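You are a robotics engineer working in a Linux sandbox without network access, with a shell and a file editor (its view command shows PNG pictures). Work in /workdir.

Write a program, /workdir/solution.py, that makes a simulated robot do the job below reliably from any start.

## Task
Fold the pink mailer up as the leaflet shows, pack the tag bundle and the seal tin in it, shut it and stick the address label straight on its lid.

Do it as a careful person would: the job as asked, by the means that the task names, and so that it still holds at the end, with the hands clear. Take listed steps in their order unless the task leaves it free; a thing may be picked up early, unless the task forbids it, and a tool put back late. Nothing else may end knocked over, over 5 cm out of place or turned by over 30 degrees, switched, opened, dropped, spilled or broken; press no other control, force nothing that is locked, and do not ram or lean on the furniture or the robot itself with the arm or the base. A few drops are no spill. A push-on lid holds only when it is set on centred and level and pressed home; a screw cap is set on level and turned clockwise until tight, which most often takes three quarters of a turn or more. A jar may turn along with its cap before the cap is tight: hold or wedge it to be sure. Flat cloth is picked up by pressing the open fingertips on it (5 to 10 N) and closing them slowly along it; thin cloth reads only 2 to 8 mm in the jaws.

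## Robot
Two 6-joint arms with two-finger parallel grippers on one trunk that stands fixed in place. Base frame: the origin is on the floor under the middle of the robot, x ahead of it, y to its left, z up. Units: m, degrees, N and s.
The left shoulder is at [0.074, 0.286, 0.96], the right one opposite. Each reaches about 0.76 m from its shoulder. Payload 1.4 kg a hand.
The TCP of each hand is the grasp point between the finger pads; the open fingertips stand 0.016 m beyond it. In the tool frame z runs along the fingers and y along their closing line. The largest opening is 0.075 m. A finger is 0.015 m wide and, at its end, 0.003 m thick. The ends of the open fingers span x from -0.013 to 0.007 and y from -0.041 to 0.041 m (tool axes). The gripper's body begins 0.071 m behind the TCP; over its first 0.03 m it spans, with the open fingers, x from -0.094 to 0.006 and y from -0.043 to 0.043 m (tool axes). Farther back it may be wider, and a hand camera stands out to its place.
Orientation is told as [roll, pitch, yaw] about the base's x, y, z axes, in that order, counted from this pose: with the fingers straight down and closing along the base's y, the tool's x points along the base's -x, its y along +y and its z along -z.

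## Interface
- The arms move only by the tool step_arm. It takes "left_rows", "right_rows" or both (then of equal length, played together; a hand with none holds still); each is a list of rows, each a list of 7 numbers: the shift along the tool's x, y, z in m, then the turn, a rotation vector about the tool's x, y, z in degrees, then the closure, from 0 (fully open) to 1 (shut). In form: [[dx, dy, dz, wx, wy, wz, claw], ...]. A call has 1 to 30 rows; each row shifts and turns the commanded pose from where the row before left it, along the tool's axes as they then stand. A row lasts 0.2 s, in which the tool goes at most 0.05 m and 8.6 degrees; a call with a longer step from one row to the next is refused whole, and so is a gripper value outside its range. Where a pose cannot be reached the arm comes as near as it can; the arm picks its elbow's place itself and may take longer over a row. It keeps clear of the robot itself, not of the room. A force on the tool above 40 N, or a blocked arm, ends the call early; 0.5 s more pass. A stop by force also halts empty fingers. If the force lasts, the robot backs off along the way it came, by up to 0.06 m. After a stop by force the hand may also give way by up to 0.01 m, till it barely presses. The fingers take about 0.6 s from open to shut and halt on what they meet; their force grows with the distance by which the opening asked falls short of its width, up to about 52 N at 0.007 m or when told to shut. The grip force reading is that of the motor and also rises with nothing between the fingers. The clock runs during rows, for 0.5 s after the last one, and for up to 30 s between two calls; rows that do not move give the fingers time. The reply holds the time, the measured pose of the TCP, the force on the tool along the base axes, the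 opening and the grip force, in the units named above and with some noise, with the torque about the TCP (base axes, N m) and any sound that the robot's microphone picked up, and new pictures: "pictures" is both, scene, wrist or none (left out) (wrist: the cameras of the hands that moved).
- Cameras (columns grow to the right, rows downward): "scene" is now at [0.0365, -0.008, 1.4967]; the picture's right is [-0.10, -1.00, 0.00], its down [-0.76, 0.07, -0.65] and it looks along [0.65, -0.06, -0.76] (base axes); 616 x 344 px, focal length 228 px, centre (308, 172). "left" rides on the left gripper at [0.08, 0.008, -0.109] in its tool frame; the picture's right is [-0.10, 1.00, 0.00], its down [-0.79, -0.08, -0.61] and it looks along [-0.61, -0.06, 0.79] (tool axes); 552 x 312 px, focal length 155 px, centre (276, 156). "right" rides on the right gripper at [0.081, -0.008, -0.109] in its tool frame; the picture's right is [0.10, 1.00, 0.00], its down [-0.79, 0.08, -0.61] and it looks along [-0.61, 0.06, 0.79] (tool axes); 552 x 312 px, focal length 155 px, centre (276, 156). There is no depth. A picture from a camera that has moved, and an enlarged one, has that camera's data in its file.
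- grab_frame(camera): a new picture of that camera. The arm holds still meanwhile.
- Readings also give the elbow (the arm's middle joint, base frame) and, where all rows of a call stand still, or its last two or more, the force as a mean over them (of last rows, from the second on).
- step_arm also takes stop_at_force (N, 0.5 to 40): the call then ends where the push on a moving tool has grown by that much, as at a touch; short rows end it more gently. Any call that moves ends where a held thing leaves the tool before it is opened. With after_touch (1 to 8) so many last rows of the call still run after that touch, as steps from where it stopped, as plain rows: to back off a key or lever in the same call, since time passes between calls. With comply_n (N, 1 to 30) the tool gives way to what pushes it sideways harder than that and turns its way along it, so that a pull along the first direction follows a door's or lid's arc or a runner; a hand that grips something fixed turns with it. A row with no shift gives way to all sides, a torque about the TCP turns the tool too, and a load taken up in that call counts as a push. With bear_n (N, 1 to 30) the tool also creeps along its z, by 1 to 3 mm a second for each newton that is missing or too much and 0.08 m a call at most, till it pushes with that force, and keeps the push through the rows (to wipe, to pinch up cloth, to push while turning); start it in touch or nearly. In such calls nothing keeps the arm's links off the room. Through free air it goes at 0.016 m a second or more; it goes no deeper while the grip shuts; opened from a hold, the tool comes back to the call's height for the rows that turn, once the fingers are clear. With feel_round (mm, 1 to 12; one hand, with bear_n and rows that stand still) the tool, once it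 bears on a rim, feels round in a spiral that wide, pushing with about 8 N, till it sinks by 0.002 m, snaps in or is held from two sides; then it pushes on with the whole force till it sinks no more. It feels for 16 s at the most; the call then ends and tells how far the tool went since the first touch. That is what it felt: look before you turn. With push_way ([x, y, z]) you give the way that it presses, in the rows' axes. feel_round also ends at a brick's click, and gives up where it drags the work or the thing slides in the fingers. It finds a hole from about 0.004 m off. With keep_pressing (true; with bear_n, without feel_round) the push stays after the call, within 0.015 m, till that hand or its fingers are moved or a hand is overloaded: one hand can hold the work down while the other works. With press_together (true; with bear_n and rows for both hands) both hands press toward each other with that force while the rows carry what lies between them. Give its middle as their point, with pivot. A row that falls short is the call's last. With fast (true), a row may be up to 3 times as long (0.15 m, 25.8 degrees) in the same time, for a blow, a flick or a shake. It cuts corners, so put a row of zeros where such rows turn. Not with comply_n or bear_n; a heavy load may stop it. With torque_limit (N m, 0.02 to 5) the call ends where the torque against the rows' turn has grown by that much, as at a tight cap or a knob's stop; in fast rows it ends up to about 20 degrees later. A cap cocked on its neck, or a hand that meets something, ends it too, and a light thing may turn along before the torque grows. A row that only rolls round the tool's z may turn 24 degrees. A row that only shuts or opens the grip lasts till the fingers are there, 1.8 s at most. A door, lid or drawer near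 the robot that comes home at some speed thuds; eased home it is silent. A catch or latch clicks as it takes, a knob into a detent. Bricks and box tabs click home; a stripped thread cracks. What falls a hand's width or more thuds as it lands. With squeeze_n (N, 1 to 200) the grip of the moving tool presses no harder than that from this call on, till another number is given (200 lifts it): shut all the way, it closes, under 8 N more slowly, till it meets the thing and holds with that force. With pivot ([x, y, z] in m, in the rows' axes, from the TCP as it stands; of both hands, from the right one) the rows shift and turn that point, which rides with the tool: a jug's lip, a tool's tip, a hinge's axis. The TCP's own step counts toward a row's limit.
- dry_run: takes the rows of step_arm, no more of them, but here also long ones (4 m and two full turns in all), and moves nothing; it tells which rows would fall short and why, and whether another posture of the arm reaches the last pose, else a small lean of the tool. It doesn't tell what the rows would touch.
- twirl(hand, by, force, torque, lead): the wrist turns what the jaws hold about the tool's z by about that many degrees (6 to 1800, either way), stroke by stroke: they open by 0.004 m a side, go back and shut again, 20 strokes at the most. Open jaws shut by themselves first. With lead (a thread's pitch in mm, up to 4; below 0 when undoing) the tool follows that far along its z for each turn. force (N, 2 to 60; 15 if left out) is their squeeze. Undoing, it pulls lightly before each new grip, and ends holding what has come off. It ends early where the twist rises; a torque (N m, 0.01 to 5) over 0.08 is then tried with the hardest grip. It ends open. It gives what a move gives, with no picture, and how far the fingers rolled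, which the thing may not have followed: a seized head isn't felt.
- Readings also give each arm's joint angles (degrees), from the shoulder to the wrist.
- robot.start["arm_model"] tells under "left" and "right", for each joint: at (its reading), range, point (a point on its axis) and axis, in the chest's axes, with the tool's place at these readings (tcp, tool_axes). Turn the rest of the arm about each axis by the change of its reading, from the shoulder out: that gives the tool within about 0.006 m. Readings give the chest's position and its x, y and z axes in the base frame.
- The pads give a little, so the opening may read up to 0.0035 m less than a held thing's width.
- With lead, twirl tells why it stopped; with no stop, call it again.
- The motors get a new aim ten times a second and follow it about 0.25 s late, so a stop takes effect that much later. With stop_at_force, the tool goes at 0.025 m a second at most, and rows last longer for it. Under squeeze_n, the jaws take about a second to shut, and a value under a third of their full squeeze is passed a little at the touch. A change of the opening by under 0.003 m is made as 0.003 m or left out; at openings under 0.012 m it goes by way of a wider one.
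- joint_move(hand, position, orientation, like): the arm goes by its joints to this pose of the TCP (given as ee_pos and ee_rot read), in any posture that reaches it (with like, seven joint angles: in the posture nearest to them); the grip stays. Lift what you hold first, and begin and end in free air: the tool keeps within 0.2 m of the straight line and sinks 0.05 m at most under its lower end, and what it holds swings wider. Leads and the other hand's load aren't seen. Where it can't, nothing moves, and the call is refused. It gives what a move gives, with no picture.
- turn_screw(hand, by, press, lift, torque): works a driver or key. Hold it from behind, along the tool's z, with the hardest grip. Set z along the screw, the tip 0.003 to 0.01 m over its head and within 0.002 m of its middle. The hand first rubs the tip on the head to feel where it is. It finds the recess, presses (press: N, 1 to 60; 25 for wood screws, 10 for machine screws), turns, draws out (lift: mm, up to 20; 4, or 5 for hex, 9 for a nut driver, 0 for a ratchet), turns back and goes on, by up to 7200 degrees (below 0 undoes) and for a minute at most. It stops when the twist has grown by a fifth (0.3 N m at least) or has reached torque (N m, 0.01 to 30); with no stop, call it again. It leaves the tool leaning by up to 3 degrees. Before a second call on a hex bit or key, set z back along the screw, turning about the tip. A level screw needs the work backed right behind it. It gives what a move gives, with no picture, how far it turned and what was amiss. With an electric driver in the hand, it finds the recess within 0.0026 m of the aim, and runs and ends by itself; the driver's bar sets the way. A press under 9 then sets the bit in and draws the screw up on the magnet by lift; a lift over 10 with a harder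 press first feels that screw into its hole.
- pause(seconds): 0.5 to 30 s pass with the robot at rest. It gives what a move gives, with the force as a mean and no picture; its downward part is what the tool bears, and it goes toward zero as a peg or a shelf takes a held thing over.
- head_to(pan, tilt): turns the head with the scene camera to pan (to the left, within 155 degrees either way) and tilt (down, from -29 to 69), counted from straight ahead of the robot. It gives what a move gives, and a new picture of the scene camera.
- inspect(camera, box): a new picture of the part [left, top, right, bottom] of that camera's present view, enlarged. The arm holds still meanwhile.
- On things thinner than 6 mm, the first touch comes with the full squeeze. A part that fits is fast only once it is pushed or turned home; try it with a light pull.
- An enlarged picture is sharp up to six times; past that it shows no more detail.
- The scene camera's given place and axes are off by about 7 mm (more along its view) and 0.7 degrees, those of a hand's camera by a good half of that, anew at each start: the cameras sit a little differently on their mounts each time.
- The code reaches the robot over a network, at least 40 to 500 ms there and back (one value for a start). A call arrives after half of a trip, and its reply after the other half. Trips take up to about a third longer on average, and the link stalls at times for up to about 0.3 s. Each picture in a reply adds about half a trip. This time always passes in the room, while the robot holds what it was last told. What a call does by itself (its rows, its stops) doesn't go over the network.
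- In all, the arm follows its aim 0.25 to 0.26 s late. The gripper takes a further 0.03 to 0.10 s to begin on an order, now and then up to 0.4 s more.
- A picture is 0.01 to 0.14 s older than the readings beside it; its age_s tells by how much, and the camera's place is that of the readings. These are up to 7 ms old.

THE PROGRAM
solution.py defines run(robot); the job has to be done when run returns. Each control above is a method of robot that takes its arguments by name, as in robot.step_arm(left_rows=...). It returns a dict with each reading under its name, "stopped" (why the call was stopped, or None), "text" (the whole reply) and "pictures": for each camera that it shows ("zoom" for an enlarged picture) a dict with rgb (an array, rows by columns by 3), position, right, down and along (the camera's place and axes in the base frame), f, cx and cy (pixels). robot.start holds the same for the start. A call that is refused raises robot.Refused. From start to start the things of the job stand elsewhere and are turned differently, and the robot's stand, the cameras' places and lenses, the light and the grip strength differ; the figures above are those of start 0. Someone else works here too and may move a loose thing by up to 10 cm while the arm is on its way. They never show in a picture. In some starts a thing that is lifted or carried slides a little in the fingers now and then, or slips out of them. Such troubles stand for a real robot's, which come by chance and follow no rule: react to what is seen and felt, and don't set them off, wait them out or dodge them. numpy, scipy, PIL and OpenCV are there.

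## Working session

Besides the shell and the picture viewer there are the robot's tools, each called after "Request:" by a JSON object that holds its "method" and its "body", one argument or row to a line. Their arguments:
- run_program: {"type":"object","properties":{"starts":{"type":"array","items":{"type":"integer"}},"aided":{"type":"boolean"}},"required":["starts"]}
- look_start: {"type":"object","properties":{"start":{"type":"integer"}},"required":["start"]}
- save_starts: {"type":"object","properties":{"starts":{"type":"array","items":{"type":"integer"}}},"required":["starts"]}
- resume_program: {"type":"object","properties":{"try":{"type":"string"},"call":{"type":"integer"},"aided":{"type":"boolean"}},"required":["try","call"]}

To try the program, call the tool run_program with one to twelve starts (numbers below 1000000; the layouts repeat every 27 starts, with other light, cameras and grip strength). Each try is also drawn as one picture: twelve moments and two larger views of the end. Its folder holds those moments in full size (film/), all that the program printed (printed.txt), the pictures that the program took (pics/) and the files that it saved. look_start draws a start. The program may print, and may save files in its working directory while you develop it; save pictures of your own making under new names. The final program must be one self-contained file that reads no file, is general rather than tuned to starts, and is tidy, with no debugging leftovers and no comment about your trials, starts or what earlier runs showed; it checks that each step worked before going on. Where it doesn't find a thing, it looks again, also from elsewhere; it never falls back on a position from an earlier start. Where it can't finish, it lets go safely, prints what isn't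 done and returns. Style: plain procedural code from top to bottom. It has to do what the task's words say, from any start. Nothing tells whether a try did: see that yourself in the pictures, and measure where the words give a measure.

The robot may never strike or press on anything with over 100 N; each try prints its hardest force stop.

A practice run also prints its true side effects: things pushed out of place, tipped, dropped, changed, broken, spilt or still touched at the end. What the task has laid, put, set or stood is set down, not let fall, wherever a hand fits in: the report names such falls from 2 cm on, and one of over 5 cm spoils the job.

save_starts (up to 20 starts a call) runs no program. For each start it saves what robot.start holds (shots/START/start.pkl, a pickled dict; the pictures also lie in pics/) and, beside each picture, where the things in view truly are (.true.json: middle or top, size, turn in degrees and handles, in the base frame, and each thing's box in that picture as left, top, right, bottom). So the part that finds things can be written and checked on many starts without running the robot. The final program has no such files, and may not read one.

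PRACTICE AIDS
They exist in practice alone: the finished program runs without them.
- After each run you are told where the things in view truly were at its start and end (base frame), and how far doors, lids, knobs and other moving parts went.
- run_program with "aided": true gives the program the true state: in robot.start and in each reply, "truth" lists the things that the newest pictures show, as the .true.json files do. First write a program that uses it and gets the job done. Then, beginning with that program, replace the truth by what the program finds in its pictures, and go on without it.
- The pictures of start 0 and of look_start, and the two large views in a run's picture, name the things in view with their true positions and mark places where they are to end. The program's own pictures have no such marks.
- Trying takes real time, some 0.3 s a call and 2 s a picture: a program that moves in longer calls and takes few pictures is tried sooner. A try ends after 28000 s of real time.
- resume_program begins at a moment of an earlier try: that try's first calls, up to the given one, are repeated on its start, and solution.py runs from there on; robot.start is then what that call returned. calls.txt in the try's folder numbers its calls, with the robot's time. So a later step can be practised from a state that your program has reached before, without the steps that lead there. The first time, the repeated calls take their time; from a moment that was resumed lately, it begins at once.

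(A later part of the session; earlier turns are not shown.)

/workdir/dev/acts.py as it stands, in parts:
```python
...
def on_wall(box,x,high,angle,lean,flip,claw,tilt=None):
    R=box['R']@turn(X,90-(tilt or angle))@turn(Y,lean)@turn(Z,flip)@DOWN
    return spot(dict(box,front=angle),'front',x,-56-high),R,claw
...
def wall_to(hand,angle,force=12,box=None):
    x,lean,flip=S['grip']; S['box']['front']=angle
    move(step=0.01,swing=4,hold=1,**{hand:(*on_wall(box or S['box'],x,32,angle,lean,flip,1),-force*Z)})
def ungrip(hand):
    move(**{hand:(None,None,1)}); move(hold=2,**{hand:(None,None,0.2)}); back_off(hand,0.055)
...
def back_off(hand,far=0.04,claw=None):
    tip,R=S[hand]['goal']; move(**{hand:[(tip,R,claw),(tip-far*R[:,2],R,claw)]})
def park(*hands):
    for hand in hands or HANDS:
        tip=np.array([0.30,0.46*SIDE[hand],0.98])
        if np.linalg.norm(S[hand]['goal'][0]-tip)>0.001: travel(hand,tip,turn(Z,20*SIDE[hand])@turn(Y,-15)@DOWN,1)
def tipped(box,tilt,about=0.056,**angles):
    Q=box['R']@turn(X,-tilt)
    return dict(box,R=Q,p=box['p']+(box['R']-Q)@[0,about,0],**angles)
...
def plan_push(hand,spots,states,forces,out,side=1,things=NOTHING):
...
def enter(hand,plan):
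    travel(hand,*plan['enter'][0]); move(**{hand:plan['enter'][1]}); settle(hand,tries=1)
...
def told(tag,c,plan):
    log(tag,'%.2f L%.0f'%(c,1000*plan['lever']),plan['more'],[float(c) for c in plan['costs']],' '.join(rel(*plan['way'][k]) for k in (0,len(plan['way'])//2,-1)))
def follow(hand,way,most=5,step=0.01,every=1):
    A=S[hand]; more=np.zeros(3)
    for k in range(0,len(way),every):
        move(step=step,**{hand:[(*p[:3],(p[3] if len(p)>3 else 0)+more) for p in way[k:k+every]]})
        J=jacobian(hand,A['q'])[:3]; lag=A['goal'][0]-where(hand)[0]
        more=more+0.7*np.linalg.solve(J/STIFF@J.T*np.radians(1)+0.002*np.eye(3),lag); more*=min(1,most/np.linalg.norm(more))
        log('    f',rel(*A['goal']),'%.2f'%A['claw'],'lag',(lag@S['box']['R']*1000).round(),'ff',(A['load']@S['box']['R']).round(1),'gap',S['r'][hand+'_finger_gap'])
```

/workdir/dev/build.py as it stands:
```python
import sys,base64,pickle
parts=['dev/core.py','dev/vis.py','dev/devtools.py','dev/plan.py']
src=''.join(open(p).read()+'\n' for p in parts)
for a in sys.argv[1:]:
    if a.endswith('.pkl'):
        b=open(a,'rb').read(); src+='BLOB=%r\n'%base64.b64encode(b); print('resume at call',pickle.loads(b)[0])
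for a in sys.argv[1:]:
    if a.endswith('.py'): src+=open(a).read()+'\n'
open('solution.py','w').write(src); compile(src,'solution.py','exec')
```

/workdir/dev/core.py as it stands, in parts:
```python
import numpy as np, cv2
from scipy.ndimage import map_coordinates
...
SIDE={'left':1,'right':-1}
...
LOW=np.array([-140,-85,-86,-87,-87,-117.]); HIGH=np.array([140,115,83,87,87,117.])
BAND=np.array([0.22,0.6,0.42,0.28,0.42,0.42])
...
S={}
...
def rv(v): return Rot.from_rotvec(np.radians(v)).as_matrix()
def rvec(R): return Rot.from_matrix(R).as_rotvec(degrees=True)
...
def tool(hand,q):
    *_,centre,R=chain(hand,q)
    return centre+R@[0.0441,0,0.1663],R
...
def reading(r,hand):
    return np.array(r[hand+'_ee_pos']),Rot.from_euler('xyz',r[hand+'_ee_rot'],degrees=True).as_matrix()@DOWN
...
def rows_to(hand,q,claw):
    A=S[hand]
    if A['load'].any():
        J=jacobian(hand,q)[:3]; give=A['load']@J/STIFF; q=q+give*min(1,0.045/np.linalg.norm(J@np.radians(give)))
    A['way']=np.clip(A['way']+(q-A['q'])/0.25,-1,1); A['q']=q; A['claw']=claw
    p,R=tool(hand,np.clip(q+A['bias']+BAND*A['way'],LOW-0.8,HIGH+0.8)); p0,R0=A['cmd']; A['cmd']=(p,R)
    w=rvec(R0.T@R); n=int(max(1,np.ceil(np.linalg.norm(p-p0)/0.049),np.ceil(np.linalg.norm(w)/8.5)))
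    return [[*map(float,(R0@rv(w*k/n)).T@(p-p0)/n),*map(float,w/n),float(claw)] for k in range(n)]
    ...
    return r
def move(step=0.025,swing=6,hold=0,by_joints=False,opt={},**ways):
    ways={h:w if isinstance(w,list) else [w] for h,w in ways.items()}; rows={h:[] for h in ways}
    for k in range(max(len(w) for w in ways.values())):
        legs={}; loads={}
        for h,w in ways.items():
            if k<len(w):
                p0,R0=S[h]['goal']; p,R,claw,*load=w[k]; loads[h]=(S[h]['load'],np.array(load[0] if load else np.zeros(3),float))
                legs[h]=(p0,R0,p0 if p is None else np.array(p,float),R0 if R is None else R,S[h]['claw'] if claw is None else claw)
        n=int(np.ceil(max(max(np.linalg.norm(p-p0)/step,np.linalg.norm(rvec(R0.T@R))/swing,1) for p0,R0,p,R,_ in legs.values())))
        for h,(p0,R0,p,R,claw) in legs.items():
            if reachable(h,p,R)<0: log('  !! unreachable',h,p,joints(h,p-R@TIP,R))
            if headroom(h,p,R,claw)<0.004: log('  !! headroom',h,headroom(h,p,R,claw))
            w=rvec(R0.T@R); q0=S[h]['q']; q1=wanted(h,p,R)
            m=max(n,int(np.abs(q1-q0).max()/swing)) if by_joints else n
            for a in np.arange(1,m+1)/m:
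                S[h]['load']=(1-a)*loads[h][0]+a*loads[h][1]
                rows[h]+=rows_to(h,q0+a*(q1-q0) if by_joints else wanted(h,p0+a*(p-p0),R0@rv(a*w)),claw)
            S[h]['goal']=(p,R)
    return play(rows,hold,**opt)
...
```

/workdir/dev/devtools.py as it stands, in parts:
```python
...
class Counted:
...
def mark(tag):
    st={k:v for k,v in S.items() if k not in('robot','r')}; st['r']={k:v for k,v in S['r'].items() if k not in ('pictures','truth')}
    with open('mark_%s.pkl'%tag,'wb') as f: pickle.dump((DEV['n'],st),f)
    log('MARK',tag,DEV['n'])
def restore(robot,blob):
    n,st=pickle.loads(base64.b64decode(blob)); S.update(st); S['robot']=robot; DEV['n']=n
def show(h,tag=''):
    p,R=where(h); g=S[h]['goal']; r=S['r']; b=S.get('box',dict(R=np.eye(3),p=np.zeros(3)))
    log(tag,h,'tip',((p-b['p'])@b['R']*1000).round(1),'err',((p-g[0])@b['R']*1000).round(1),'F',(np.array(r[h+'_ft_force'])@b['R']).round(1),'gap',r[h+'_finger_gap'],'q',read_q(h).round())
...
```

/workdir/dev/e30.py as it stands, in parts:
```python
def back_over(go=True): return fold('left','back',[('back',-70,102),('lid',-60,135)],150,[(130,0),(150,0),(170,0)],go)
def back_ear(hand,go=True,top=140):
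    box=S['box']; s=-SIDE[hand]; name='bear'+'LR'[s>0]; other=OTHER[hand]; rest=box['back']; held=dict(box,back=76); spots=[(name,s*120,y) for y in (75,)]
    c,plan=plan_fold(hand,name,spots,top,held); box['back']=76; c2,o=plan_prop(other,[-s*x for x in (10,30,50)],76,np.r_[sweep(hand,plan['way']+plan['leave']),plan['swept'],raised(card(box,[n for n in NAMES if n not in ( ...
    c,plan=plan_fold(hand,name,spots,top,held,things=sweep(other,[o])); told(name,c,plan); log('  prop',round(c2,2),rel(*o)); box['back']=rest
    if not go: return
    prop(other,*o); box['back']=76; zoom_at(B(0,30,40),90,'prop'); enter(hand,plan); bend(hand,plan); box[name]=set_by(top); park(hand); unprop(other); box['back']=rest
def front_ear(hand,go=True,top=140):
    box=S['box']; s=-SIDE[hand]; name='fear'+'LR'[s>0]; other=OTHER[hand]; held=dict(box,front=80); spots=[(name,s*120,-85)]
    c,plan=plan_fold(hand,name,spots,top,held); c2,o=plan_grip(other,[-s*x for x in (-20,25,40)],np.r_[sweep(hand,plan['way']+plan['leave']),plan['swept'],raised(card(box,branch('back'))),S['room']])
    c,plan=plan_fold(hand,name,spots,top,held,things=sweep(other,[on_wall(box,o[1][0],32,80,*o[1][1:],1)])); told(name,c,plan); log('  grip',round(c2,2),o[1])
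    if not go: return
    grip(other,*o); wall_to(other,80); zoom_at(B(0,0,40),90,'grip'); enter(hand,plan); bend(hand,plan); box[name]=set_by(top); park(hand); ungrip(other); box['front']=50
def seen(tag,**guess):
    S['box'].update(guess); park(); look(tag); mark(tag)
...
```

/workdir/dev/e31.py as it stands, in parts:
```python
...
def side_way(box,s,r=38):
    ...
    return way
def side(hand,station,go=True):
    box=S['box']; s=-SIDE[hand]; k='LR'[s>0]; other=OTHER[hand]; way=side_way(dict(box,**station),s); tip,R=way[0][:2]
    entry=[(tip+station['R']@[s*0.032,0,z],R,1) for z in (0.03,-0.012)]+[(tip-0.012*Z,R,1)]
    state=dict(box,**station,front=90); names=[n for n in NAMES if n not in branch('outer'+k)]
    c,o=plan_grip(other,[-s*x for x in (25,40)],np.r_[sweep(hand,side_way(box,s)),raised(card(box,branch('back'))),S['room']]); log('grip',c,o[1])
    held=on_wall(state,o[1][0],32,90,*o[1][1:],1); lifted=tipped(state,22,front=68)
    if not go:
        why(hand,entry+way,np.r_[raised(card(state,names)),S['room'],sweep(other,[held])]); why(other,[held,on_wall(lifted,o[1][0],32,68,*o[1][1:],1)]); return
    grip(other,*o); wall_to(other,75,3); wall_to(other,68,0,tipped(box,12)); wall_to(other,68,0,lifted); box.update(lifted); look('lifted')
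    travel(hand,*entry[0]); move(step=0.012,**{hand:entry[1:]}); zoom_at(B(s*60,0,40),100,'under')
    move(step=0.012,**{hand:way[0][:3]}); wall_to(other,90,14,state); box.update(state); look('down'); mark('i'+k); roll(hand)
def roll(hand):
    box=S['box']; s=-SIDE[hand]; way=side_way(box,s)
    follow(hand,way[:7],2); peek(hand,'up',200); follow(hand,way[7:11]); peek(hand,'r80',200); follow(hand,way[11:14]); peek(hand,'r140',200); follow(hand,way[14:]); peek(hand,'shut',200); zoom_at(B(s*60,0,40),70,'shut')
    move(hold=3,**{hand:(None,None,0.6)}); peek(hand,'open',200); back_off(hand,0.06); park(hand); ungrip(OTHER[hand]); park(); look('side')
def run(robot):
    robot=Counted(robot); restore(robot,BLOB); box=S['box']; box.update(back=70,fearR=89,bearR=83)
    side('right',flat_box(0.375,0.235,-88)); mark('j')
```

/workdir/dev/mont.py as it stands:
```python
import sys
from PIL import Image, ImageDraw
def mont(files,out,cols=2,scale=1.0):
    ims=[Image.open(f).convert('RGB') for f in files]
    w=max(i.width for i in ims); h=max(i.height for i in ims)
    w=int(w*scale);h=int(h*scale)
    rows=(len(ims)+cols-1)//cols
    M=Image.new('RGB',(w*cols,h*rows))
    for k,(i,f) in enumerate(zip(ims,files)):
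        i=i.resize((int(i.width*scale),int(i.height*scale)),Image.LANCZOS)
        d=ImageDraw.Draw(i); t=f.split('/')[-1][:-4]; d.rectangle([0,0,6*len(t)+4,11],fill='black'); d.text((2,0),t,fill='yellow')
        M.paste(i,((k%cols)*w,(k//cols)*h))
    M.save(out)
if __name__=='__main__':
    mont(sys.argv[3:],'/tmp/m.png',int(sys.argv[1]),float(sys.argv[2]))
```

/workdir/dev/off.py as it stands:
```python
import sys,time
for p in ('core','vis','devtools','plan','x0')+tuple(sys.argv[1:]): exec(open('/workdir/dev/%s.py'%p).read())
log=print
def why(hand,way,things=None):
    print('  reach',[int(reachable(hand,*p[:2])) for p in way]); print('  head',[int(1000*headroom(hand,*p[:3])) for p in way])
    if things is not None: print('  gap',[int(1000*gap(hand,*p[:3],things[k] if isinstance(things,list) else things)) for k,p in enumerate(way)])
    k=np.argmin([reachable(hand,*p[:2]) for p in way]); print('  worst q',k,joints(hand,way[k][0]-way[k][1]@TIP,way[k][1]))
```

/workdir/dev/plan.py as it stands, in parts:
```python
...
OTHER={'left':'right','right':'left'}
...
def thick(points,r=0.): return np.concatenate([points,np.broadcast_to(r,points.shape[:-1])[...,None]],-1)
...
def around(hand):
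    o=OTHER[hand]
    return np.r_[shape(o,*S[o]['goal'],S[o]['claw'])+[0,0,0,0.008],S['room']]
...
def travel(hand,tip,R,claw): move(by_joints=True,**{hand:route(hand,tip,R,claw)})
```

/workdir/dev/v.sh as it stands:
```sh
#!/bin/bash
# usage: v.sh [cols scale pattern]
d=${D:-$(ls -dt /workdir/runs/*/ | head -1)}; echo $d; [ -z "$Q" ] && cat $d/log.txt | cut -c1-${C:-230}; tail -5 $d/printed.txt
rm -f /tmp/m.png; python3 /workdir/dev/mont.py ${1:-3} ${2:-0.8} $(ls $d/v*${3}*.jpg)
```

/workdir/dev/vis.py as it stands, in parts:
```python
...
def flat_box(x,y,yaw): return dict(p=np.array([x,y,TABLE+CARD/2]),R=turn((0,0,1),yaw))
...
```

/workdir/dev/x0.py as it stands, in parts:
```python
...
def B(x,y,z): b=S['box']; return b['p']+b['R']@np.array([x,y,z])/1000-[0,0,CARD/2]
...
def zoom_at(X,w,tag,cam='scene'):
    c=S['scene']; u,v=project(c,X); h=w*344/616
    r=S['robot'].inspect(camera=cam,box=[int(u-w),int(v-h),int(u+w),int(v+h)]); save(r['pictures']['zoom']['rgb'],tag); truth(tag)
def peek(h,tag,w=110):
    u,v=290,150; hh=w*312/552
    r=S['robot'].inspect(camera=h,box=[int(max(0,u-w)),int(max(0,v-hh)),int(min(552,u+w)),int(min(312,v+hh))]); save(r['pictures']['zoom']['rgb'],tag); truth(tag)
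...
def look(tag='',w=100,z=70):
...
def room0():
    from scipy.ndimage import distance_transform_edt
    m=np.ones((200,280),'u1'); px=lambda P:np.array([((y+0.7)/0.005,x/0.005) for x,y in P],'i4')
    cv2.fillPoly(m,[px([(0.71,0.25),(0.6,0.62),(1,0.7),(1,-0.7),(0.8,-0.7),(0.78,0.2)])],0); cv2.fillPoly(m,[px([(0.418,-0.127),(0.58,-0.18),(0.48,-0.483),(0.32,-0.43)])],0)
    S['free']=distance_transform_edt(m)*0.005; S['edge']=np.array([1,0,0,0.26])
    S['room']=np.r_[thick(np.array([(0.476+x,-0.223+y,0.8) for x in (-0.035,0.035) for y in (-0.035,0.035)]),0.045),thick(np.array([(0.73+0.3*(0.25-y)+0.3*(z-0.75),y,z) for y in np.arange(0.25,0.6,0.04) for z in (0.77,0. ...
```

View /tmp/m.png

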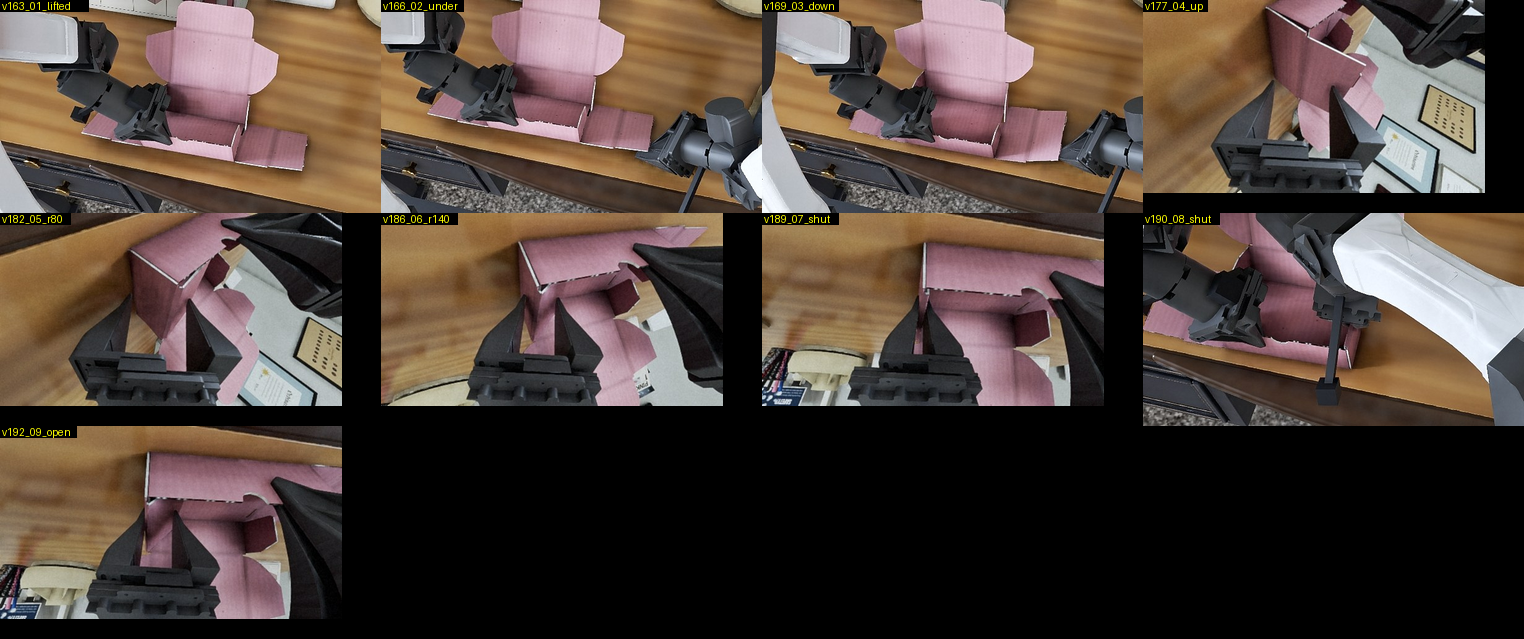

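```bash
cd /workdir; python3 - <<'E'
s=open('dev/core.py').read()
a=s.index("    p,R=tool(hand,np.clip(q+A['bias']"); b=s.index('def move(')
s=s[:a]+'''    return [(*tool(hand,np.clip(q+A['bias']+BAND*A['way'],LOW-0.8,HIGH+0.8)),claw)]
def between(a,b,share): return a[0]+share*(b[0]-a[0]),a[1]@rv(share*rvec(a[1].T@b[1]))
def play(aims,hold=0,**options):
    total=max(len(a) for a in aims.values())+hold; done=0
    while done<total:
        rows={h:[] for h in aims}; owner=[]
        for k in range(done,total):
            goal={h:a[min(k,len(a)-1)] for h,a in aims.items()}
            n=1+int(max(max(np.linalg.norm(g[0]-S[h]['cmd'][0])/0.049,np.linalg.norm(rvec(S[h]['cmd'][1].T@g[1]))/8.5) for h,g in goal.items()))
            if len(owner)+n>30: break
            for h,g in goal.items():
                poses=[between(S[h]['cmd'],g,a) for a in np.linspace(0,1,n+1)]; S[h]['cmd']=g[:2]
                rows[h]+=[[*map(float,(b[0]-a[0])@a[1]),*map(float,rvec(a[1].T@b[1])),float(g[2])] for a,b in zip(poses,poses[1:])]
            owner+=[k]*n
        r=S['r']=S['robot'].step_arm(**{h+'_rows':rows[h] for h in rows},**options); done=owner[-1]+1
        if r['stopped'] or 'out of reach' in r['text']:
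            log('  STOP',r['stopped'],[l for l in r['text'].split('\\n') if 'reach' in l])
            for h in aims: S[h]['cmd']=reading(r,h)
            if 'left the tool' not in str(r['stopped']): raise RuntimeError('stop')
            done=owner[min(int(re.search(r'row (\\d+)',r['stopped'])[1]),len(owner))-1]
    return r
'''+s[b:]
s=s.replace('import numpy as np, cv2','import re, numpy as np, cv2')
open('dev/core.py','w').write(s)
s=open('dev/e30.py').read()
s=s[:s.index('def run(')].replace("('lid',-60,135)],150","('lid',-60,135)],166").replace("go=True,top=140):\n    box=S['box']; s=-SIDE[hand]; name='fear'","go=True,top=128):\n    box=S['box']; s=-SIDE[hand]; name='fear'").replace('top=140','top=135').replace('76','80').replace("zoom_at(B(0,30,40),90,'prop'); ","").replace("zoom_at(B(0,0,40),90,'grip'); ","").replace("; park(hand); ungrip(other); box['front']=50","; park(hand)")
open('dev/ears.py','w').write(s)
s=open('dev/e31.py').read(); open('dev/sides.py','w').write(s[:s.index('def side(')])
E
cat >> dev/sides.py <<'E'
def side(hand,first,second,go=True):
    box=S['box']; s=-SIDE[hand]; k='LR'[s>0]; other=OTHER[hand]; x,lean,flip=S['grip']
    boxes=[dict(box,front=90,**dict(zip('pR',between((first['p'],first['R']),(second['p'],second['R']),a)))) for a in (0,0.1,0.4,0.7,1)]
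    way=[side_way(b,s)[n] for n,b in enumerate(boxes)]; tip,R=way[0][:2]; held=[(*on_wall(b,x,32,90,lean,flip,1),-6*Z) for b in boxes]
    entry=[(tip+first['R']@[s*0.032,0,z],R,1) for z in (0.03,-0.012)]+[(tip-0.012*Z,R,1)]; lifted=tipped(boxes[0],22,front=68)
    if not go:
        why(hand,entry+way+side_way(boxes[-1],s)[5:],S['room']); why(other,held+[on_wall(lifted,x,32,68,lean,flip,1)]); return
    wall_to(other,75,3); wall_to(other,68,0,tipped(box,12)); wall_to(other,68,0,lifted); box.update(lifted)
    travel(hand,*entry[0]); move(step=0.012,**{hand:entry[1:]+[way[0][:3]]}); wall_to(other,90,6,boxes[0])
    move(step=0.012,**{hand:way,other:held}); wall_to(other,91,14,boxes[-1]); box.update(boxes[-1]); look('down'); mark('i'+k)
def roll(hand):
    box=S['box']; s=-SIDE[hand]; way=side_way(box,s)
    follow(hand,way[4:],4,every=2); peek(hand,'shut',130)
E
cat > dev/e32.py <<'E'
def run(robot):
    robot=Counted(robot); restore(robot,BLOB); box=S['box']; box['back']=50
    back_over(); seen('d',back=90)
    back_ear('right'); seen('e'); back_ear('left'); seen('f')
    front_ear('left'); ungrip('right'); seen('g',front=48); front_ear('right'); mark('h')
    side('right',flat_box(0.39,0.29,-80),flat_box(0.38,0.17,-80)); roll('right'); mark('j'); load=S['right']['load']
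    for F in (10,20):
        move(hold=4,right=(None,None,1,load-F*Z)); peek('right','F%d'%F,130)
    for sq in (15,7):
        move(hold=6,opt=dict(squeeze_n=sq),right=(None,None,1,load-8*Z)); peek('right','sq%d'%sq,130); show('right')
    move(hold=3,opt=dict(squeeze_n=200),right=(None,None,0.7,load)); peek('right','open',130)
E
cat > /tmp/t.py <<'E'
exec(open('/workdir/dev/off.py').read())
for n in ('acts','ears','sides'): exec(open('/workdir/dev/%s.py'%n).read())
room0(); box=S['box']=dict(flat_box(0.40,0.13,-80),front=48,back=50); back_over(0)
S['room']=thick(np.array([(x,y,z) for x in np.arange(0.38,0.6,0.02) for y in np.arange(-0.3,-0.03,0.02) for z in (0.79,0.834)]))
box.update(back=85,fearR=85,fearL=85,bearR=85,bearL=85); S['grip']=(-25,-35,0)
side('right',flat_box(0.39,0.29,-80),flat_box(0.38,0.17,-80),0)
E
python3 /tmp/t.py;  python3 dev/build.py dev/x0.py dev/acts.py dev/ears.py dev/sides.py dev/e32.py runs/043_start0/mark_c.pkl
```

```text
back 3.70 L46 [17, 9, 0, 0, 0, 0, 0, 0] [11.5, 8.1, 3.3, 0.3, 0.2, 0.2, 0.2, 0.2] (-70,103,19 l-9,-1 x2,-10) (-69,39,43 l-5,3 x6,-5) (-69,12,15 l-5,3 x6,-5)
  hold 6.45 (169,0,1 l3,-1 x-2,-10) 1
  reach [53, 52, 52, 54, 55, 53, 51, 49, 50, 52, 54, 55, 56, 60, 67, 72, 70, 59, 41]
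  head [62, 20, 20, 32, 52, 73, 88, 74, 58, 61, 57, 49, 37, 39, 48, 56, 63, 69, 85]
  gap [-5, -22, -13, -2, 7, 4, 4, -6, -7, -4, 1, 9, 11, 18, 25, 32, 54, 74, 83]
  worst q 18 (array([ 51.933 ,  53.6354, -19.1243,  38.7599, -14.4973,  39.7902]), np.float64(0.5429561977487745))
  reach [20, 23, 32, 32, 31, 20]
  head [67, 67, 67, 67, 67, 109]
  worst q 0 (array([ 15.6175,  17.1727,  42.4514,  34.2969, -34.8076,  96.847 ]), np.float64(-0.4800792496534573))
resume at call 60
```

Request:
{"method": "resume_program", "body": {
  "try": "runs/043_start0",
  "call": 60,
  "aided": true
}}

```text
start 0: the program ran to its end; ended at 413 s after 116 calls; force stops 0; side effects: swap box front is still touched; swap box right side is still touched; swap box right inner is still touched; picture: runs/047_start0/film.png
truly, at the start (base frame, m): pink mailer middle [0.428, 0.124, 0.751], turned -103.0 degrees; tag bundle middle [0.436, -0.348, 0.768], turned -18.0 degrees; pink mailer inside top [0.432, 0.123, 0.752], turned -103.0 degrees; seal tin middle [0.412, -0.421, 0.767], turned -18.0 degrees; address label middle [0.464, -0.262, 0.834], turned -18.0 degrees; pink mailer right front ear middle [0.322, 0.038, 0.751], turned to -0.0 degrees (shut 90.0, open 0.0); pink mailer front wall middle [0.345, 0.143, 0.751], turned to 0.0 degrees (shut 90.0, open 0.0); pink mailer right outer wall middle [0.401, 0.012, 0.751], turned to -0.0 degrees (shut 90.0, open 0.0); pink mailer right wall top middle [0.394, -0.019, 0.751], turned to 0.0 degrees (shut 90.0, open 0.0); pink mailer right inner wall middle [0.387, -0.049, 0.751], turned to 0.0 degrees (shut 90.0, open 0.0); pink mailer right back ear middle [0.484, -0.001, 0.751], turned to 0.0 degrees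 (shut 90.0, open 0.0); pink mailer left front ear middle [0.371, 0.248, 0.751], turned to -0.0 degrees (shut 90.0, open 0.0); pink mailer back wall middle [0.511, 0.104, 0.751], turned to -0.0 degrees (shut 90.0, open 0.0); pink mailer left outer wall middle [0.454, 0.236, 0.751], turned to -0.0 degrees (shut 90.0, open 0.0); pink mailer left wall top middle [0.461, 0.266, 0.751], turned to 0.0 degrees (shut 90.0, open 0.0); label feeder middle [0.476, -0.223, 0.796], turned -18.0 degrees
truly, at the end (base frame, m): pink mailer middle [0.388, 0.176, 0.751], turned -79.0 degrees; tag bundle middle [0.436, -0.348, 0.768], turned -18.0 degrees; pink mailer inside top [0.392, 0.177, 0.752], turned -79.0 degrees; seal tin middle [0.412, -0.421, 0.767], turned -18.0 degrees; address label middle [0.464, -0.262, 0.834], turned -18.0 degrees; pink mailer right inner wall middle [0.401, 0.107, 0.786], turned to 112.0 degrees (shut 90.0, open 0.0); pink mailer right outer wall middle [0.404, 0.092, 0.78], turned to 90.4 degrees (shut 90.0, open 0.0); pink mailer right front ear middle [0.372, 0.088, 0.779], turned to 90.0 degrees (shut 90.0, open 0.0); pink mailer right wall top middle [0.404, 0.094, 0.811], turned to 43.9 degrees (shut 90.0, open 0.0); pink mailer front wall middle [0.332, 0.165, 0.78], turned to 88.4 degrees (shut 90.0, open 0.0); pink mailer right back ear middle [0.439, 0.101, 0.782], turned to 91.3 degrees (shut 90.0, open 0.0); pink mailer left front ear middle [0.34, 0.254, 0.779], turned to 84.6 degrees (shut 90.0, open 0.0); pink mailer left outer wall middle [0.366, 0.289, 0.751], turned to 0.4 degrees (shut 90.0, open 0.0); pink mailer left back ear middle [0.407, 0.269, 0.782], turned to 79.4 degrees (shut 90.0, open 0.0); pink mailer back wall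 middle [0.447, 0.187, 0.78], turned to 80.7 degrees (shut 90.0, open 0.0); pink mailer right lid wing middle [0.48, 0.093, 0.864], turned to 0.1 degrees (shut 90.0, open 0.0)
truly, parts that move: pink mailer right front ear turns from 90 (shut) to 0 (open) degrees: -0 at the start, -0 to 139.3 on the way, 90 at the end; pink mailer front wall turns from 90 (shut) to 0 (open) degrees: 0 at the start, 0 to 88.4 on the way, 88.4 at the end; pink mailer right outer wall turns from 90 (shut) to 0 (open) degrees: -0 at the start, -0.1 to 90.5 on the way, 90.4 at the end; pink mailer right wall top turns from 90 (shut) to 0 (open) degrees: 0 at the start, -0.2 to 57.9 on the way, 43.9 at the end; pink mailer right inner wall turns from 90 (shut) to 0 (open) degrees: 0 at the start, 0 to 128.7 on the way, 112 at the end; pink mailer right back ear turns from 90 (shut) to 0 (open) degrees: 0 at the start, -10.9 to 131.6 on the way, 91.3 at the end; pink mailer left front ear turns from 90 (shut) to 0 (open) degrees: -0 at the start, -0 to 145 on the way, 84.6 at the end; pink mailer back wall turns from 90 (shut) to 0 (open) degrees: -0 at the start, -0 to 145.8 on the way, 80.7 at the end
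```

```bash
cd /workdir; C=170 dev/v.sh 5 0.5 | grep -v -E ' L[0-9]+ \[|lean in'
```

```text
/workdir/runs/047_start0/
[60]   hold 6.45 (169,0,1 l3,-1 x-2,-10) 1
[74]    T top 392 130 751 -76 t0 | back 146 bearL -11 wingL 14 fearR 1 bearR -11
[79]    T d 392 130 751 -76 t0 | back 85 bearL -1 wingL 14
[79] MARK d 79
[79]   prop 3.39 (-10,22,20 l-7,-3 x-7,2)
[92]    T top 392 130 751 -76 t0 | front 48 back 74 bearL -1 fearR 1 bearR 132
[98]    T e 392 130 751 -76 t0 | back 74 bearL -1 wingL 14
[98] MARK e 98
[98]   prop 3.86 (10,22,18 l7,-4 x7,1)
[111]    T top 392 130 751 -76 t0 | front 48 back 74 bearL 137 wingL 14 fearR 1 bearR 77
[118]    T f 392 130 751 -76 t0 | back 74 bearL 80 wingL 14
[118] MARK f 118
[118]   grip 0.95 (25, np.int64(45), 180)
[130]    T top 390 133 751 -77 t0 | front 80 back 74 fearL 145 bearL 80 fearR 1 bearR 76
[137]    T g 401 136 751 -75 t0 | back 75 fearL 85 bearL 80 wingL 14
[137] MARK g 137
[137]   grip 1.32 (-40, np.int64(-25), 0)
[148]    T top 401 132 751 -76 t0 | front 80 back 75 fearL 85 bearL 79 fearR 139 bearR 76
[150] MARK h 150
[159]    T down 387 175 751 -79 t0 | front 88 fearL 85 bearL 79 fearR 87 bearR 79 outerR 60 topR 7 innerR 7
[159] MARK iR 159
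[160]     f (130,-5,71 l8,-4 x-3,-9) 0.13 lag [ 4.  1. -4.] ff [-1.7 -0.   0.4] gap 0.0648
[161]     f (92,-5,71 l8,-4 x-3,-9) 0.10 lag [6. 6. 2.] ff [-3.5  0.1 -1.7] gap 0.0681
[162]     f (71,-5,52 l8,-4 x-3,-9) 0.04 lag [-1.  4.  9.] ff [-0.8  0.4 -3.6] gap 0.071
[163]     f (65,-4,37 l6,-4 x-2,-9) 0.26 lag [-0.  2.  6.] ff [-1.3  0.4 -3.2] gap 0.0555
[164]     f (71,-5,25 l3,-4 x-1,-9) 0.56 lag [ 3.  3. -2.] ff [-5.6  0.2 -1. ] gap 0.034
[165]     f (80,-4,20 l0,-4 x0,-9) 1.00 lag [ 1.  2. -4.] ff [-7.3  0.5  1.5] gap 0.0067
[166]    T shut 388 175 751 -79 t0 | front 88 back 76 fearL 85 bearL 79 fearR 90 bearR 90 outerR 90 topR 49 innerR 128
[166] MARK j 166
[168]    T F10 388 176 751 -79 t0 | front 88 back 77 fearL 85 bearL 79 fearR 90 bearR 90 outerR 90 topR 51 innerR 126
[170]    T F20 388 176 751 -79 t0 | front 88 back 78 fearL 85 bearL 79 fearR 90 bearR 90 outerR 90 topR 53 innerR 125
[172]    T sq15 388 176 751 -79 t0 | front 88 back 79 fearL 85 bearL 79 fearR 90 bearR 90 outerR 90 topR 54 innerR 124
[172]  right tip [78.6 -7.6 22.9] err [-1.4 -2.6  2.9] F [5.8 1.7 5.6] gap 0.0059 q [ 50.  57. -26.  44. -11.  36.]
[174]    T sq7 388 176 751 -79 t0 | front 88 back 80 fearL 85 bearL 79 fearR 90 bearR 90 outerR 90 topR 56 innerR 123
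[174]  right tip [78.4 -7.7 22.9] err [-1.6 -2.7  2.9] F [6.2 0.3 5.3] gap 0.0059 q [ 50.  57. -26.  44. -11.  36.]
[176]    T open 388 176 751 -79 t0 | front 88 back 81 fearL 85 bearL 79 fearR 90 bearR 91 outerR 90 topR 44 innerR 112
```

View /tmp/m.png

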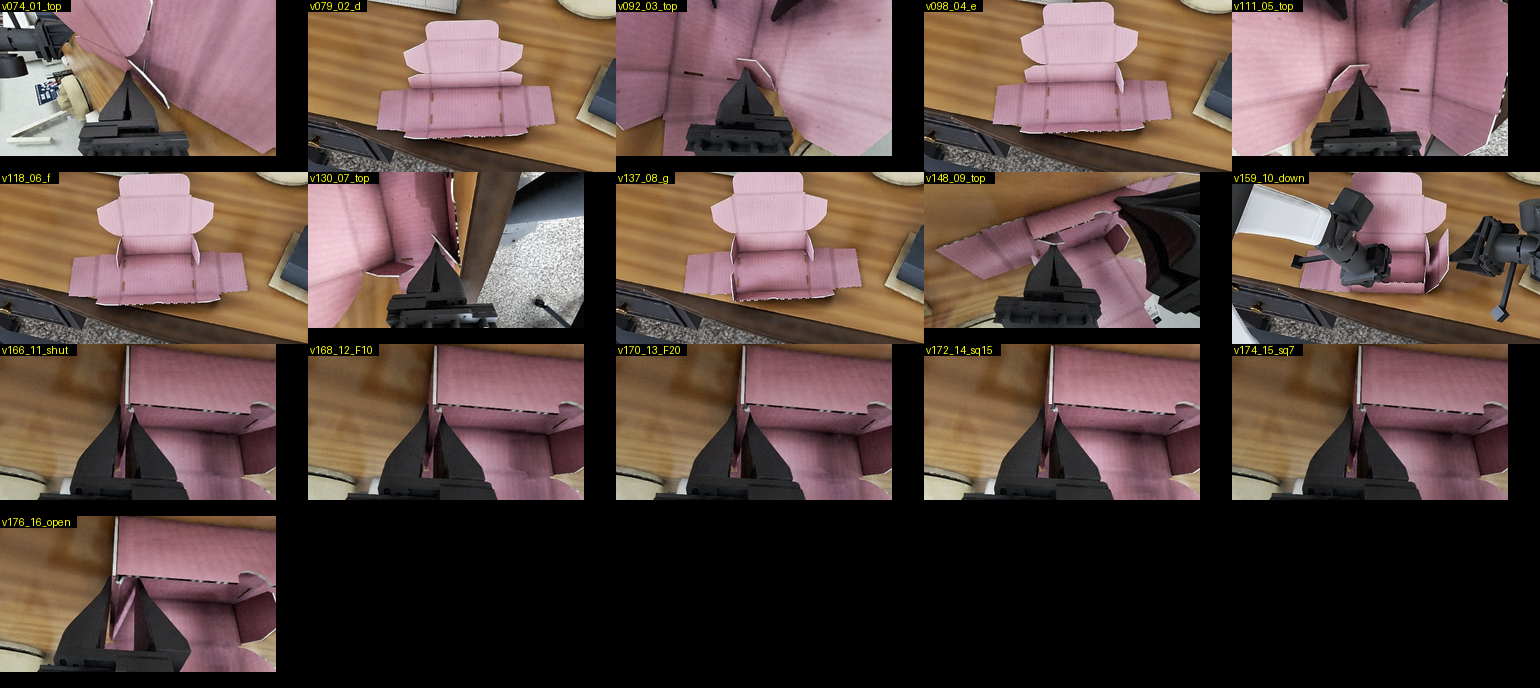

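```bash
cd /workdir; cat > dev/e33.py <<'E'
def upright(hand):
    box=S['box']; s=-SIDE[hand]; a0=box['back']-6; angles=np.linspace(a0,97,3)
    c,plan=plan_push(hand,[('lid',s*x,y) for x,y in ((65,200),(65,150))],[dict(box,back=a) for a in angles],[0,0.03,0.08],0,things=around(hand)); told('upright',c,plan)
    enter(hand,plan); move(step=0.012,hold=10,**{hand:plan['way']}); zoom_at(B(0,30,60),100,'upright'); move(**{hand:plan['leave']}); box['back']=88; park(hand)
def run(robot):
    robot=Counted(robot); restore(robot,BLOB); box=S['box']
    wall_to('left',90); look('h'); upright('right'); look('up'); mark('h2')
    side('right',flat_box(0.39,0.29,-80),flat_box(0.38,0.17,-80)); way=side_way(box,1); follow('right',way[4:-1],4,every=2); peek('right','160',130); mark('j'); load=S['right']['load']
    for c in (0.82,0.87,1):
        move(hold=4,right=(*way[-1][:2],c,load)); peek('right','c%.2f'%c,130); show('right')
    for F in (20,):
        move(hold=14,right=(None,None,1,load-F*Z)); peek('right','F%d'%F,130)
    move(hold=3,right=(None,None,0.7,load)); peek('right','open',130)
E
python3 dev/build.py dev/x0.py dev/acts.py dev/ears.py dev/sides.py dev/e33.py runs/047_start0/mark_h.pkl
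```

```text
resume at call 150
```

Request:
{"method": "resume_program", "body": {
  "try": "runs/047_start0",
  "call": 150,
  "aided": true
}}

```text
start 0: the program ran to its end; ended at 442 s after 38 calls; force stops 0; side effects: swap box front is still touched; swap box right side is still touched; swap box right inner is still touched; picture: runs/048_start0/film.png
truly, at the start (base frame, m): pink mailer middle [0.428, 0.124, 0.751], turned -103.0 degrees; tag bundle middle [0.436, -0.348, 0.768], turned -18.0 degrees; pink mailer inside top [0.432, 0.123, 0.752], turned -103.0 degrees; seal tin middle [0.412, -0.421, 0.767], turned -18.0 degrees; address label middle [0.464, -0.262, 0.834], turned -18.0 degrees; pink mailer right front ear middle [0.322, 0.038, 0.751], turned to -0.0 degrees (shut 90.0, open 0.0); pink mailer front wall middle [0.345, 0.143, 0.751], turned to 0.0 degrees (shut 90.0, open 0.0); pink mailer right outer wall middle [0.401, 0.012, 0.751], turned to -0.0 degrees (shut 90.0, open 0.0); pink mailer right wall top middle [0.394, -0.019, 0.751], turned to 0.0 degrees (shut 90.0, open 0.0); pink mailer right inner wall middle [0.387, -0.049, 0.751], turned to 0.0 degrees (shut 90.0, open 0.0); pink mailer right back ear middle [0.484, -0.001, 0.751], turned to 0.0 degrees (shut 90.0, open 0.0); pink mailer left front ear middle [0.371, 0.248, 0.751], turned to -0.0 degrees (shut 90.0, open 0.0); pink mailer back wall middle [0.511, 0.104, 0.751], turned to -0.0 degrees (shut 90.0, open 0.0); pink mailer left outer wall middle [0.454, 0.236, 0.751], turned to -0.0 degrees (shut 90.0, open 0.0); pink mailer left wall top middle [0.461, 0.266, 0.751], turned to 0.0 degrees (shut 90.0, open 0.0); label feeder middle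 [0.476, -0.223, 0.796], turned -18.0 degrees
truly, at the end (base frame, m): pink mailer middle [0.388, 0.181, 0.751], turned -79.0 degrees; tag bundle middle [0.436, -0.348, 0.768], turned -18.0 degrees; pink mailer inside top [0.392, 0.182, 0.752], turned -79.0 degrees; seal tin middle [0.412, -0.421, 0.767], turned -18.0 degrees; address label middle [0.464, -0.262, 0.834], turned -18.0 degrees; pink mailer right inner wall middle [0.402, 0.111, 0.786], turned to 113.2 degrees (shut 90.0, open 0.0); pink mailer right front ear middle [0.373, 0.093, 0.779], turned to 90.0 degrees (shut 90.0, open 0.0); pink mailer right outer wall middle [0.405, 0.097, 0.78], turned to 90.4 degrees (shut 90.0, open 0.0); pink mailer right wall top middle [0.405, 0.099, 0.811], turned to 44.8 degrees (shut 90.0, open 0.0); pink mailer front wall middle [0.333, 0.17, 0.78], turned to 89.0 degrees (shut 90.0, open 0.0); pink mailer right back ear middle [0.439, 0.107, 0.782], turned to 90.1 degrees (shut 90.0, open 0.0); pink mailer left front ear middle [0.34, 0.259, 0.779], turned to 84.6 degrees (shut 90.0, open 0.0); pink mailer left outer wall middle [0.365, 0.294, 0.751], turned to 0.1 degrees (shut 90.0, open 0.0); pink mailer left back ear middle [0.406, 0.274, 0.782], turned to 79.4 degrees (shut 90.0, open 0.0); pink mailer back wall middle [0.447, 0.193, 0.78], turned to 81.8 degrees (shut 90.0, open 0.0); pink mailer right lid wing middle [0.478, 0.098, 0.865], turned to 0.6 degrees (shut 90.0, open 0.0)
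truly, parts that move: pink mailer right front ear turns from 90 (shut) to 0 (open) degrees: -0 at the start, -0 to 139.3 on the way, 90 at the end; pink mailer front wall turns from 90 (shut) to 0 (open) degrees: 0 at the start, 0 to 90.2 on the way, 89 at the end; pink mailer right outer wall turns from 90 (shut) to 0 (open) degrees: -0 at the start, -0.1 to 90.5 on the way, 90.4 at the end; pink mailer right wall top turns from 90 (shut) to 0 (open) degrees: 0 at the start, -0.2 to 62.5 on the way, 44.8 at the end; pink mailer right inner wall turns from 90 (shut) to 0 (open) degrees: 0 at the start, 0 to 125.1 on the way, 113.2 at the end; pink mailer right back ear turns from 90 (shut) to 0 (open) degrees: 0 at the start, -10.9 to 131.6 on the way, 90.1 at the end; pink mailer left front ear turns from 90 (shut) to 0 (open) degrees: -0 at the start, -0 to 145 on the way, 84.6 at the end; pink mailer back wall turns from 90 (shut) to 0 (open) degrees: -0 at the start, -0 to 145.8 on the way, 81.8 at the end
```

```bash
cd /workdir; C=170 dev/v.sh 4 0.5 | grep -v -E 'lean in| f \('
```

```text
/workdir/runs/048_start0/
[152]    T h 401 132 751 -76 t0 | front 90 back 75 fearL 85 bearL 79 wingL 14 fearR 82 bearR 76
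[152] upright 6.68 L144 [26, 10, 0] [15.6, 2.5, 0.4] (65,137,122 l7,-4 x-1,-9) (64,91,140 l9,-2 x-1,-9) (64,45,143 l9,0 x0,-10)
[157]    T upright 402 132 751 -76 t0 | front 90 back 92 lid 7 tuck -2 fearL 85 bearL 79 wingL 14 bearR 76 wingR 1
[160]    T up 402 132 751 -76 t0 | front 90 back 86 lid 2 fearL 85 bearL 79 wingL 14 fearR 82 bearR 76
[160] MARK h2 160
[169]    T down 387 176 751 -79 t0 | front 88 fearL 85 bearL 79 fearR 87 bearR 79 outerR 60 topR 7 innerR 6 wingR 1
[169] MARK iR 169
[175]   STOP stopped in row 2 (right hand): the held thing left the tool; the commanded pose is now the measured one []
[177]    T 160 388 176 751 -79 t0 | front 89 back 77 fearL 85 bearL 79 fearR 90 bearR 90 outerR 90 topR 41 innerR 117 wingR 1
[177] MARK j 177
[178]   STOP stopped in row 4 (right hand): the held thing left the tool; the commanded pose is now the measured one []
[180]    T c0.82 388 180 751 -79 t0 | front 89 back 79 fearL 85 bearL 79 fearR 90 bearR 90 outerR 90 topR 47 innerR 118 wingR 1
[180]  right tip [71.7 -6.  22.5] err [-8.3 -1.   2.5] F [11.3 -5.8  0.5] gap 0.0155 q [ 51.  58. -28.  45.  -9.  36.]
[182]    T c0.87 388 181 751 -78 t0 | front 89 back 80 fearL 85 bearL 79 fearR 90 bearR 90 outerR 90 topR 52 innerR 120 wingR 1
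[182]  right tip [73.2 -5.5 22.5] err [-6.8 -0.5  2.5] F [ 7.6 -1.6  0.1] gap 0.0104 q [ 51.  58. -28.  45. -10.  36.]
[184]    T c1.00 388 181 751 -78 t0 | front 89 back 82 fearL 85 bearL 79 fearR 90 bearR 90 outerR 90 topR 55 innerR 125 wingR 1
[184]  right tip [74.5 -5.4 22.6] err [-5.5 -0.4  2.6] F [ 8.8 -4.5  0.8] gap 0.0052 q [ 51.  58. -28.  45. -10.  36.]
[186]    T F20 388 181 751 -79 t0 | front 89 back 82 fearL 85 bearL 79 fearR 90 bearR 90 outerR 90 topR 54 innerR 125 wingR 1
[188]    T open 388 181 751 -79 t0 | front 89 back 82 fearL 85 bearL 79 fearR 90 bearR 90 outerR 90 topR 45 innerR 113 wingR 1
```

```bash
cd /workdir; python3 - <<'E'
s=open('dev/e33.py').read(); open('dev/sides.py','a').write(s[:s.index('def run(')])
E
cat > dev/e34.py <<'E'
def run(robot):
    robot=Counted(robot); restore(robot,BLOB); box=S['box']; way=side_way(box,1)
    follow('right',way[4:7],2,every=3); robot.pause(seconds=4); move(right=[w[:3] for w in way[5:1:-1]]); back_off('right'); box.update(outerR=48,back=78)
    upright('right'); look('up'); way=side_way(box,1); travel('right',way[2][0]-0.04*way[2][1][:,2],*way[2][1:3]); move(right=way[2][:3]); mark('k')
    follow('right',way[3:9],4,every=2); peek('right','40',130)
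    for k in (9,11,13):
        follow('right',way[k:k+2],4,every=2); peek('right','r%d'%k,130)
    mark('j'); load=S['right']['load']*0.7
    for c in (0.85,1):
        move(hold=4,right=(*way[-1][:2],c,load)); peek('right','c%.2f'%c,130); show('right')
    for F in (20,):
        move(hold=14,right=(None,None,1,load-F*Z)); peek('right','F%d'%F,130)
    move(hold=3,right=(None,None,0.7,load)); peek('right','open',130)
E
python3 dev/build.py dev/x0.py dev/acts.py dev/ears.py dev/sides.py dev/e34.py runs/048_start0/mark_iR.pkl
```

```text
resume at call 169
```

Request:
{"method": "resume_program", "body": {
  "try": "runs/048_start0",
  "call": 169,
  "aided": true
}}

```text
start 0: the program ran to its end; ended at 479 s after 34 calls; force stops 0; side effects: swap box front is still touched; swap box right side is still touched; picture: runs/049_start0/film.png
truly, at the start (base frame, m): pink mailer middle [0.428, 0.124, 0.751], turned -103.0 degrees; tag bundle middle [0.436, -0.348, 0.768], turned -18.0 degrees; pink mailer inside top [0.432, 0.123, 0.752], turned -103.0 degrees; seal tin middle [0.412, -0.421, 0.767], turned -18.0 degrees; address label middle [0.464, -0.262, 0.834], turned -18.0 degrees; pink mailer right front ear middle [0.322, 0.038, 0.751], turned to -0.0 degrees (shut 90.0, open 0.0); pink mailer front wall middle [0.345, 0.143, 0.751], turned to 0.0 degrees (shut 90.0, open 0.0); pink mailer right outer wall middle [0.401, 0.012, 0.751], turned to -0.0 degrees (shut 90.0, open 0.0); pink mailer right wall top middle [0.394, -0.019, 0.751], turned to 0.0 degrees (shut 90.0, open 0.0); pink mailer right inner wall middle [0.387, -0.049, 0.751], turned to 0.0 degrees (shut 90.0, open 0.0); pink mailer right back ear middle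 [0.484, -0.001, 0.751], turned to 0.0 degrees (shut 90.0, open 0.0); pink mailer left front ear middle [0.371, 0.248, 0.751], turned to -0.0 degrees (shut 90.0, open 0.0); pink mailer back wall middle [0.511, 0.104, 0.751], turned to -0.0 degrees (shut 90.0, open 0.0); pink mailer left outer wall middle [0.454, 0.236, 0.751], turned to -0.0 degrees (shut 90.0, open 0.0); pink mailer left wall top middle [0.461, 0.266, 0.751], turned to 0.0 degrees (shut 90.0, open 0.0); label feeder middle [0.476, -0.223, 0.796], turned -18.0 degrees
truly, at the end (base frame, m): pink mailer middle [0.388, 0.182, 0.751], turned -79.0 degrees; tag bundle middle [0.436, -0.348, 0.768], turned -18.0 degrees; pink mailer inside top [0.392, 0.183, 0.752], turned -79.0 degrees; seal tin middle [0.412, -0.421, 0.767], turned -18.0 degrees; address label middle [0.464, -0.262, 0.834], turned -18.0 degrees; pink mailer right front ear middle [0.373, 0.094, 0.779], turned to 89.6 degrees (shut 90.0, open 0.0); pink mailer right inner wall middle [0.404, 0.103, 0.781], turned to 99.1 degrees (shut 90.0, open 0.0); pink mailer right outer wall middle [0.405, 0.098, 0.78], turned to 90.0 degrees (shut 90.0, open 0.0); pink mailer right wall top middle [0.404, 0.101, 0.809], turned to 80.1 degrees (shut 90.0, open 0.0); pink mailer front wall middle [0.332, 0.171, 0.78], turned to 88.9 degrees (shut 90.0, open 0.0); pink mailer left front ear middle [0.34, 0.26, 0.779], turned to 84.5 degrees (shut 90.0, open 0.0); pink mailer right back ear middle [0.438, 0.107, 0.781], turned to 89.6 degrees (shut 90.0, open 0.0); pink mailer left outer wall middle [0.366, 0.295, 0.751], turned to 0.2 degrees (shut 90.0, open 0.0); pink mailer left back ear middle [0.405, 0.275, 0.781], turned to 79.4 degrees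 (shut 90.0, open 0.0); pink mailer back wall middle [0.446, 0.194, 0.78], turned to 83.7 degrees (shut 90.0, open 0.0); pink mailer right lid wing middle [0.473, 0.098, 0.865], turned to 1.4 degrees (shut 90.0, open 0.0)
truly, parts that move: pink mailer right front ear turns from 90 (shut) to 0 (open) degrees: -0 at the start, -0 to 90 on the way, 89.6 at the end; pink mailer front wall turns from 90 (shut) to 0 (open) degrees: 0 at the start, 0 to 90.2 on the way, 88.9 at the end; pink mailer right outer wall turns from 90 (shut) to 0 (open) degrees: -0 at the start, -0 to 90.4 on the way, 90 at the end; pink mailer right wall top turns from 90 (shut) to 0 (open) degrees: 0 at the start, -0.1 to 89.3 on the way, 80.1 at the end; pink mailer right inner wall turns from 90 (shut) to 0 (open) degrees: 0 at the start, 0 to 100 on the way, 99.1 at the end; pink mailer right back ear turns from 90 (shut) to 0 (open) degrees: 0 at the start, 0 to 90.6 on the way, 89.6 at the end; pink mailer left front ear turns from 90 (shut) to 0 (open) degrees: -0 at the start, -0 to 84.6 on the way, 84.5 at the end; pink mailer back wall turns from 90 (shut) to 0 (open) degrees: -0 at the start, -0 to 91.9 on the way, 83.7 at the end
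```

```bash
cd /workdir; C=170 dev/v.sh 4 0.5 | grep -v -E 'lean in| f \('
```

```text
/workdir/runs/049_start0/
[173] upright 1.99 L144 [13, 7, 1] [3.8, 1.1, 0.1] (64,117,131 l9,-2 x-2,-10) (65,80,142 l8,-2 x-2,-10) (64,44,143 l6,-1 x-2,-10)
[178]    T upright 387 176 751 -80 t0 | front 89 back 92 lid 6 tuck -5 fearL 85 bearL 79 wingL 14 bearR 88 topR 1 innerR 1 wingR 6
[181]    T up 387 175 751 -80 t0 | front 89 back 85 lid 1 fearL 85 bearL 79 wingL 14 fearR 86 bearR 82 outerR 43 topR 1
[183] MARK k 183
[187]    T 40 387 175 751 -80 t0 | front 89 back 82 lid 1 fearL 85 bearL 79 wingL 14 fearR 90 bearR 90 outerR 90 topR 33 innerR 14 wingR 2
[189]    T r9 387 175 751 -80 t0 | front 89 back 82 lid 1 fearL 85 bearL 79 wingL 14 fearR 90 bearR 90 outerR 90 topR 65 innerR 44 wingR 2
[191]    T r11 387 175 751 -80 t0 | front 89 back 83 lid 1 fearL 85 bearL 79 wingL 14 fearR 90 bearR 90 outerR 90 topR 78 innerR 57 wingR 2
[192]   STOP stopped in row 4 (right hand): the held thing left the tool; the commanded pose is now the measured one []
[194]    T r13 388 177 751 -79 t0 | front 89 back 84 lid 1 fearL 85 bearL 79 wingL 14 fearR 90 bearR 89 outerR 89 topR 89 innerR 76 wingR 2
[194] MARK j 194
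[195]   STOP stopped in row 3 (right hand): the held thing left the tool; the commanded pose is now the measured one []
[197]    T c0.85 388 180 751 -79 t0 | front 89 back 84 lid 1 fearL 84 bearL 79 wingL 14 fearR 90 bearR 91 outerR 90 topR 79 innerR 100 wingR 1
[197]  right tip [72.  -9.1  9.7] err [ -8.   -4.1 -10.3] F [ 9.9 -5.6 -1.7] gap 0.0118 q [ 51.  58. -26.  43. -10.  37.]
[199]    T c1.00 388 182 751 -79 t0 | front 89 back 84 lid 1 fearL 84 bearL 79 fearR 90 bearR 90 outerR 90 topR 80 innerR 100 wingR 1
[199]  right tip [73.4 -9.   9.7] err [ -6.6  -4.  -10.3] F [ 5.8 -2.1 -0.4] gap 0.0056 q [ 51.  58. -27.  44. -10.  37.]
[201]    T F20 388 182 751 -79 t0 | front 89 back 84 lid 1 fearL 84 bearL 79 fearR 90 bearR 90 outerR 90 topR 81 innerR 100 wingR 1
[203]    T open 388 182 751 -79 t0 | front 89 back 84 lid 1 fearL 84 bearL 79 fearR 90 bearR 90 outerR 90 topR 80 innerR 99 wingR 1
```

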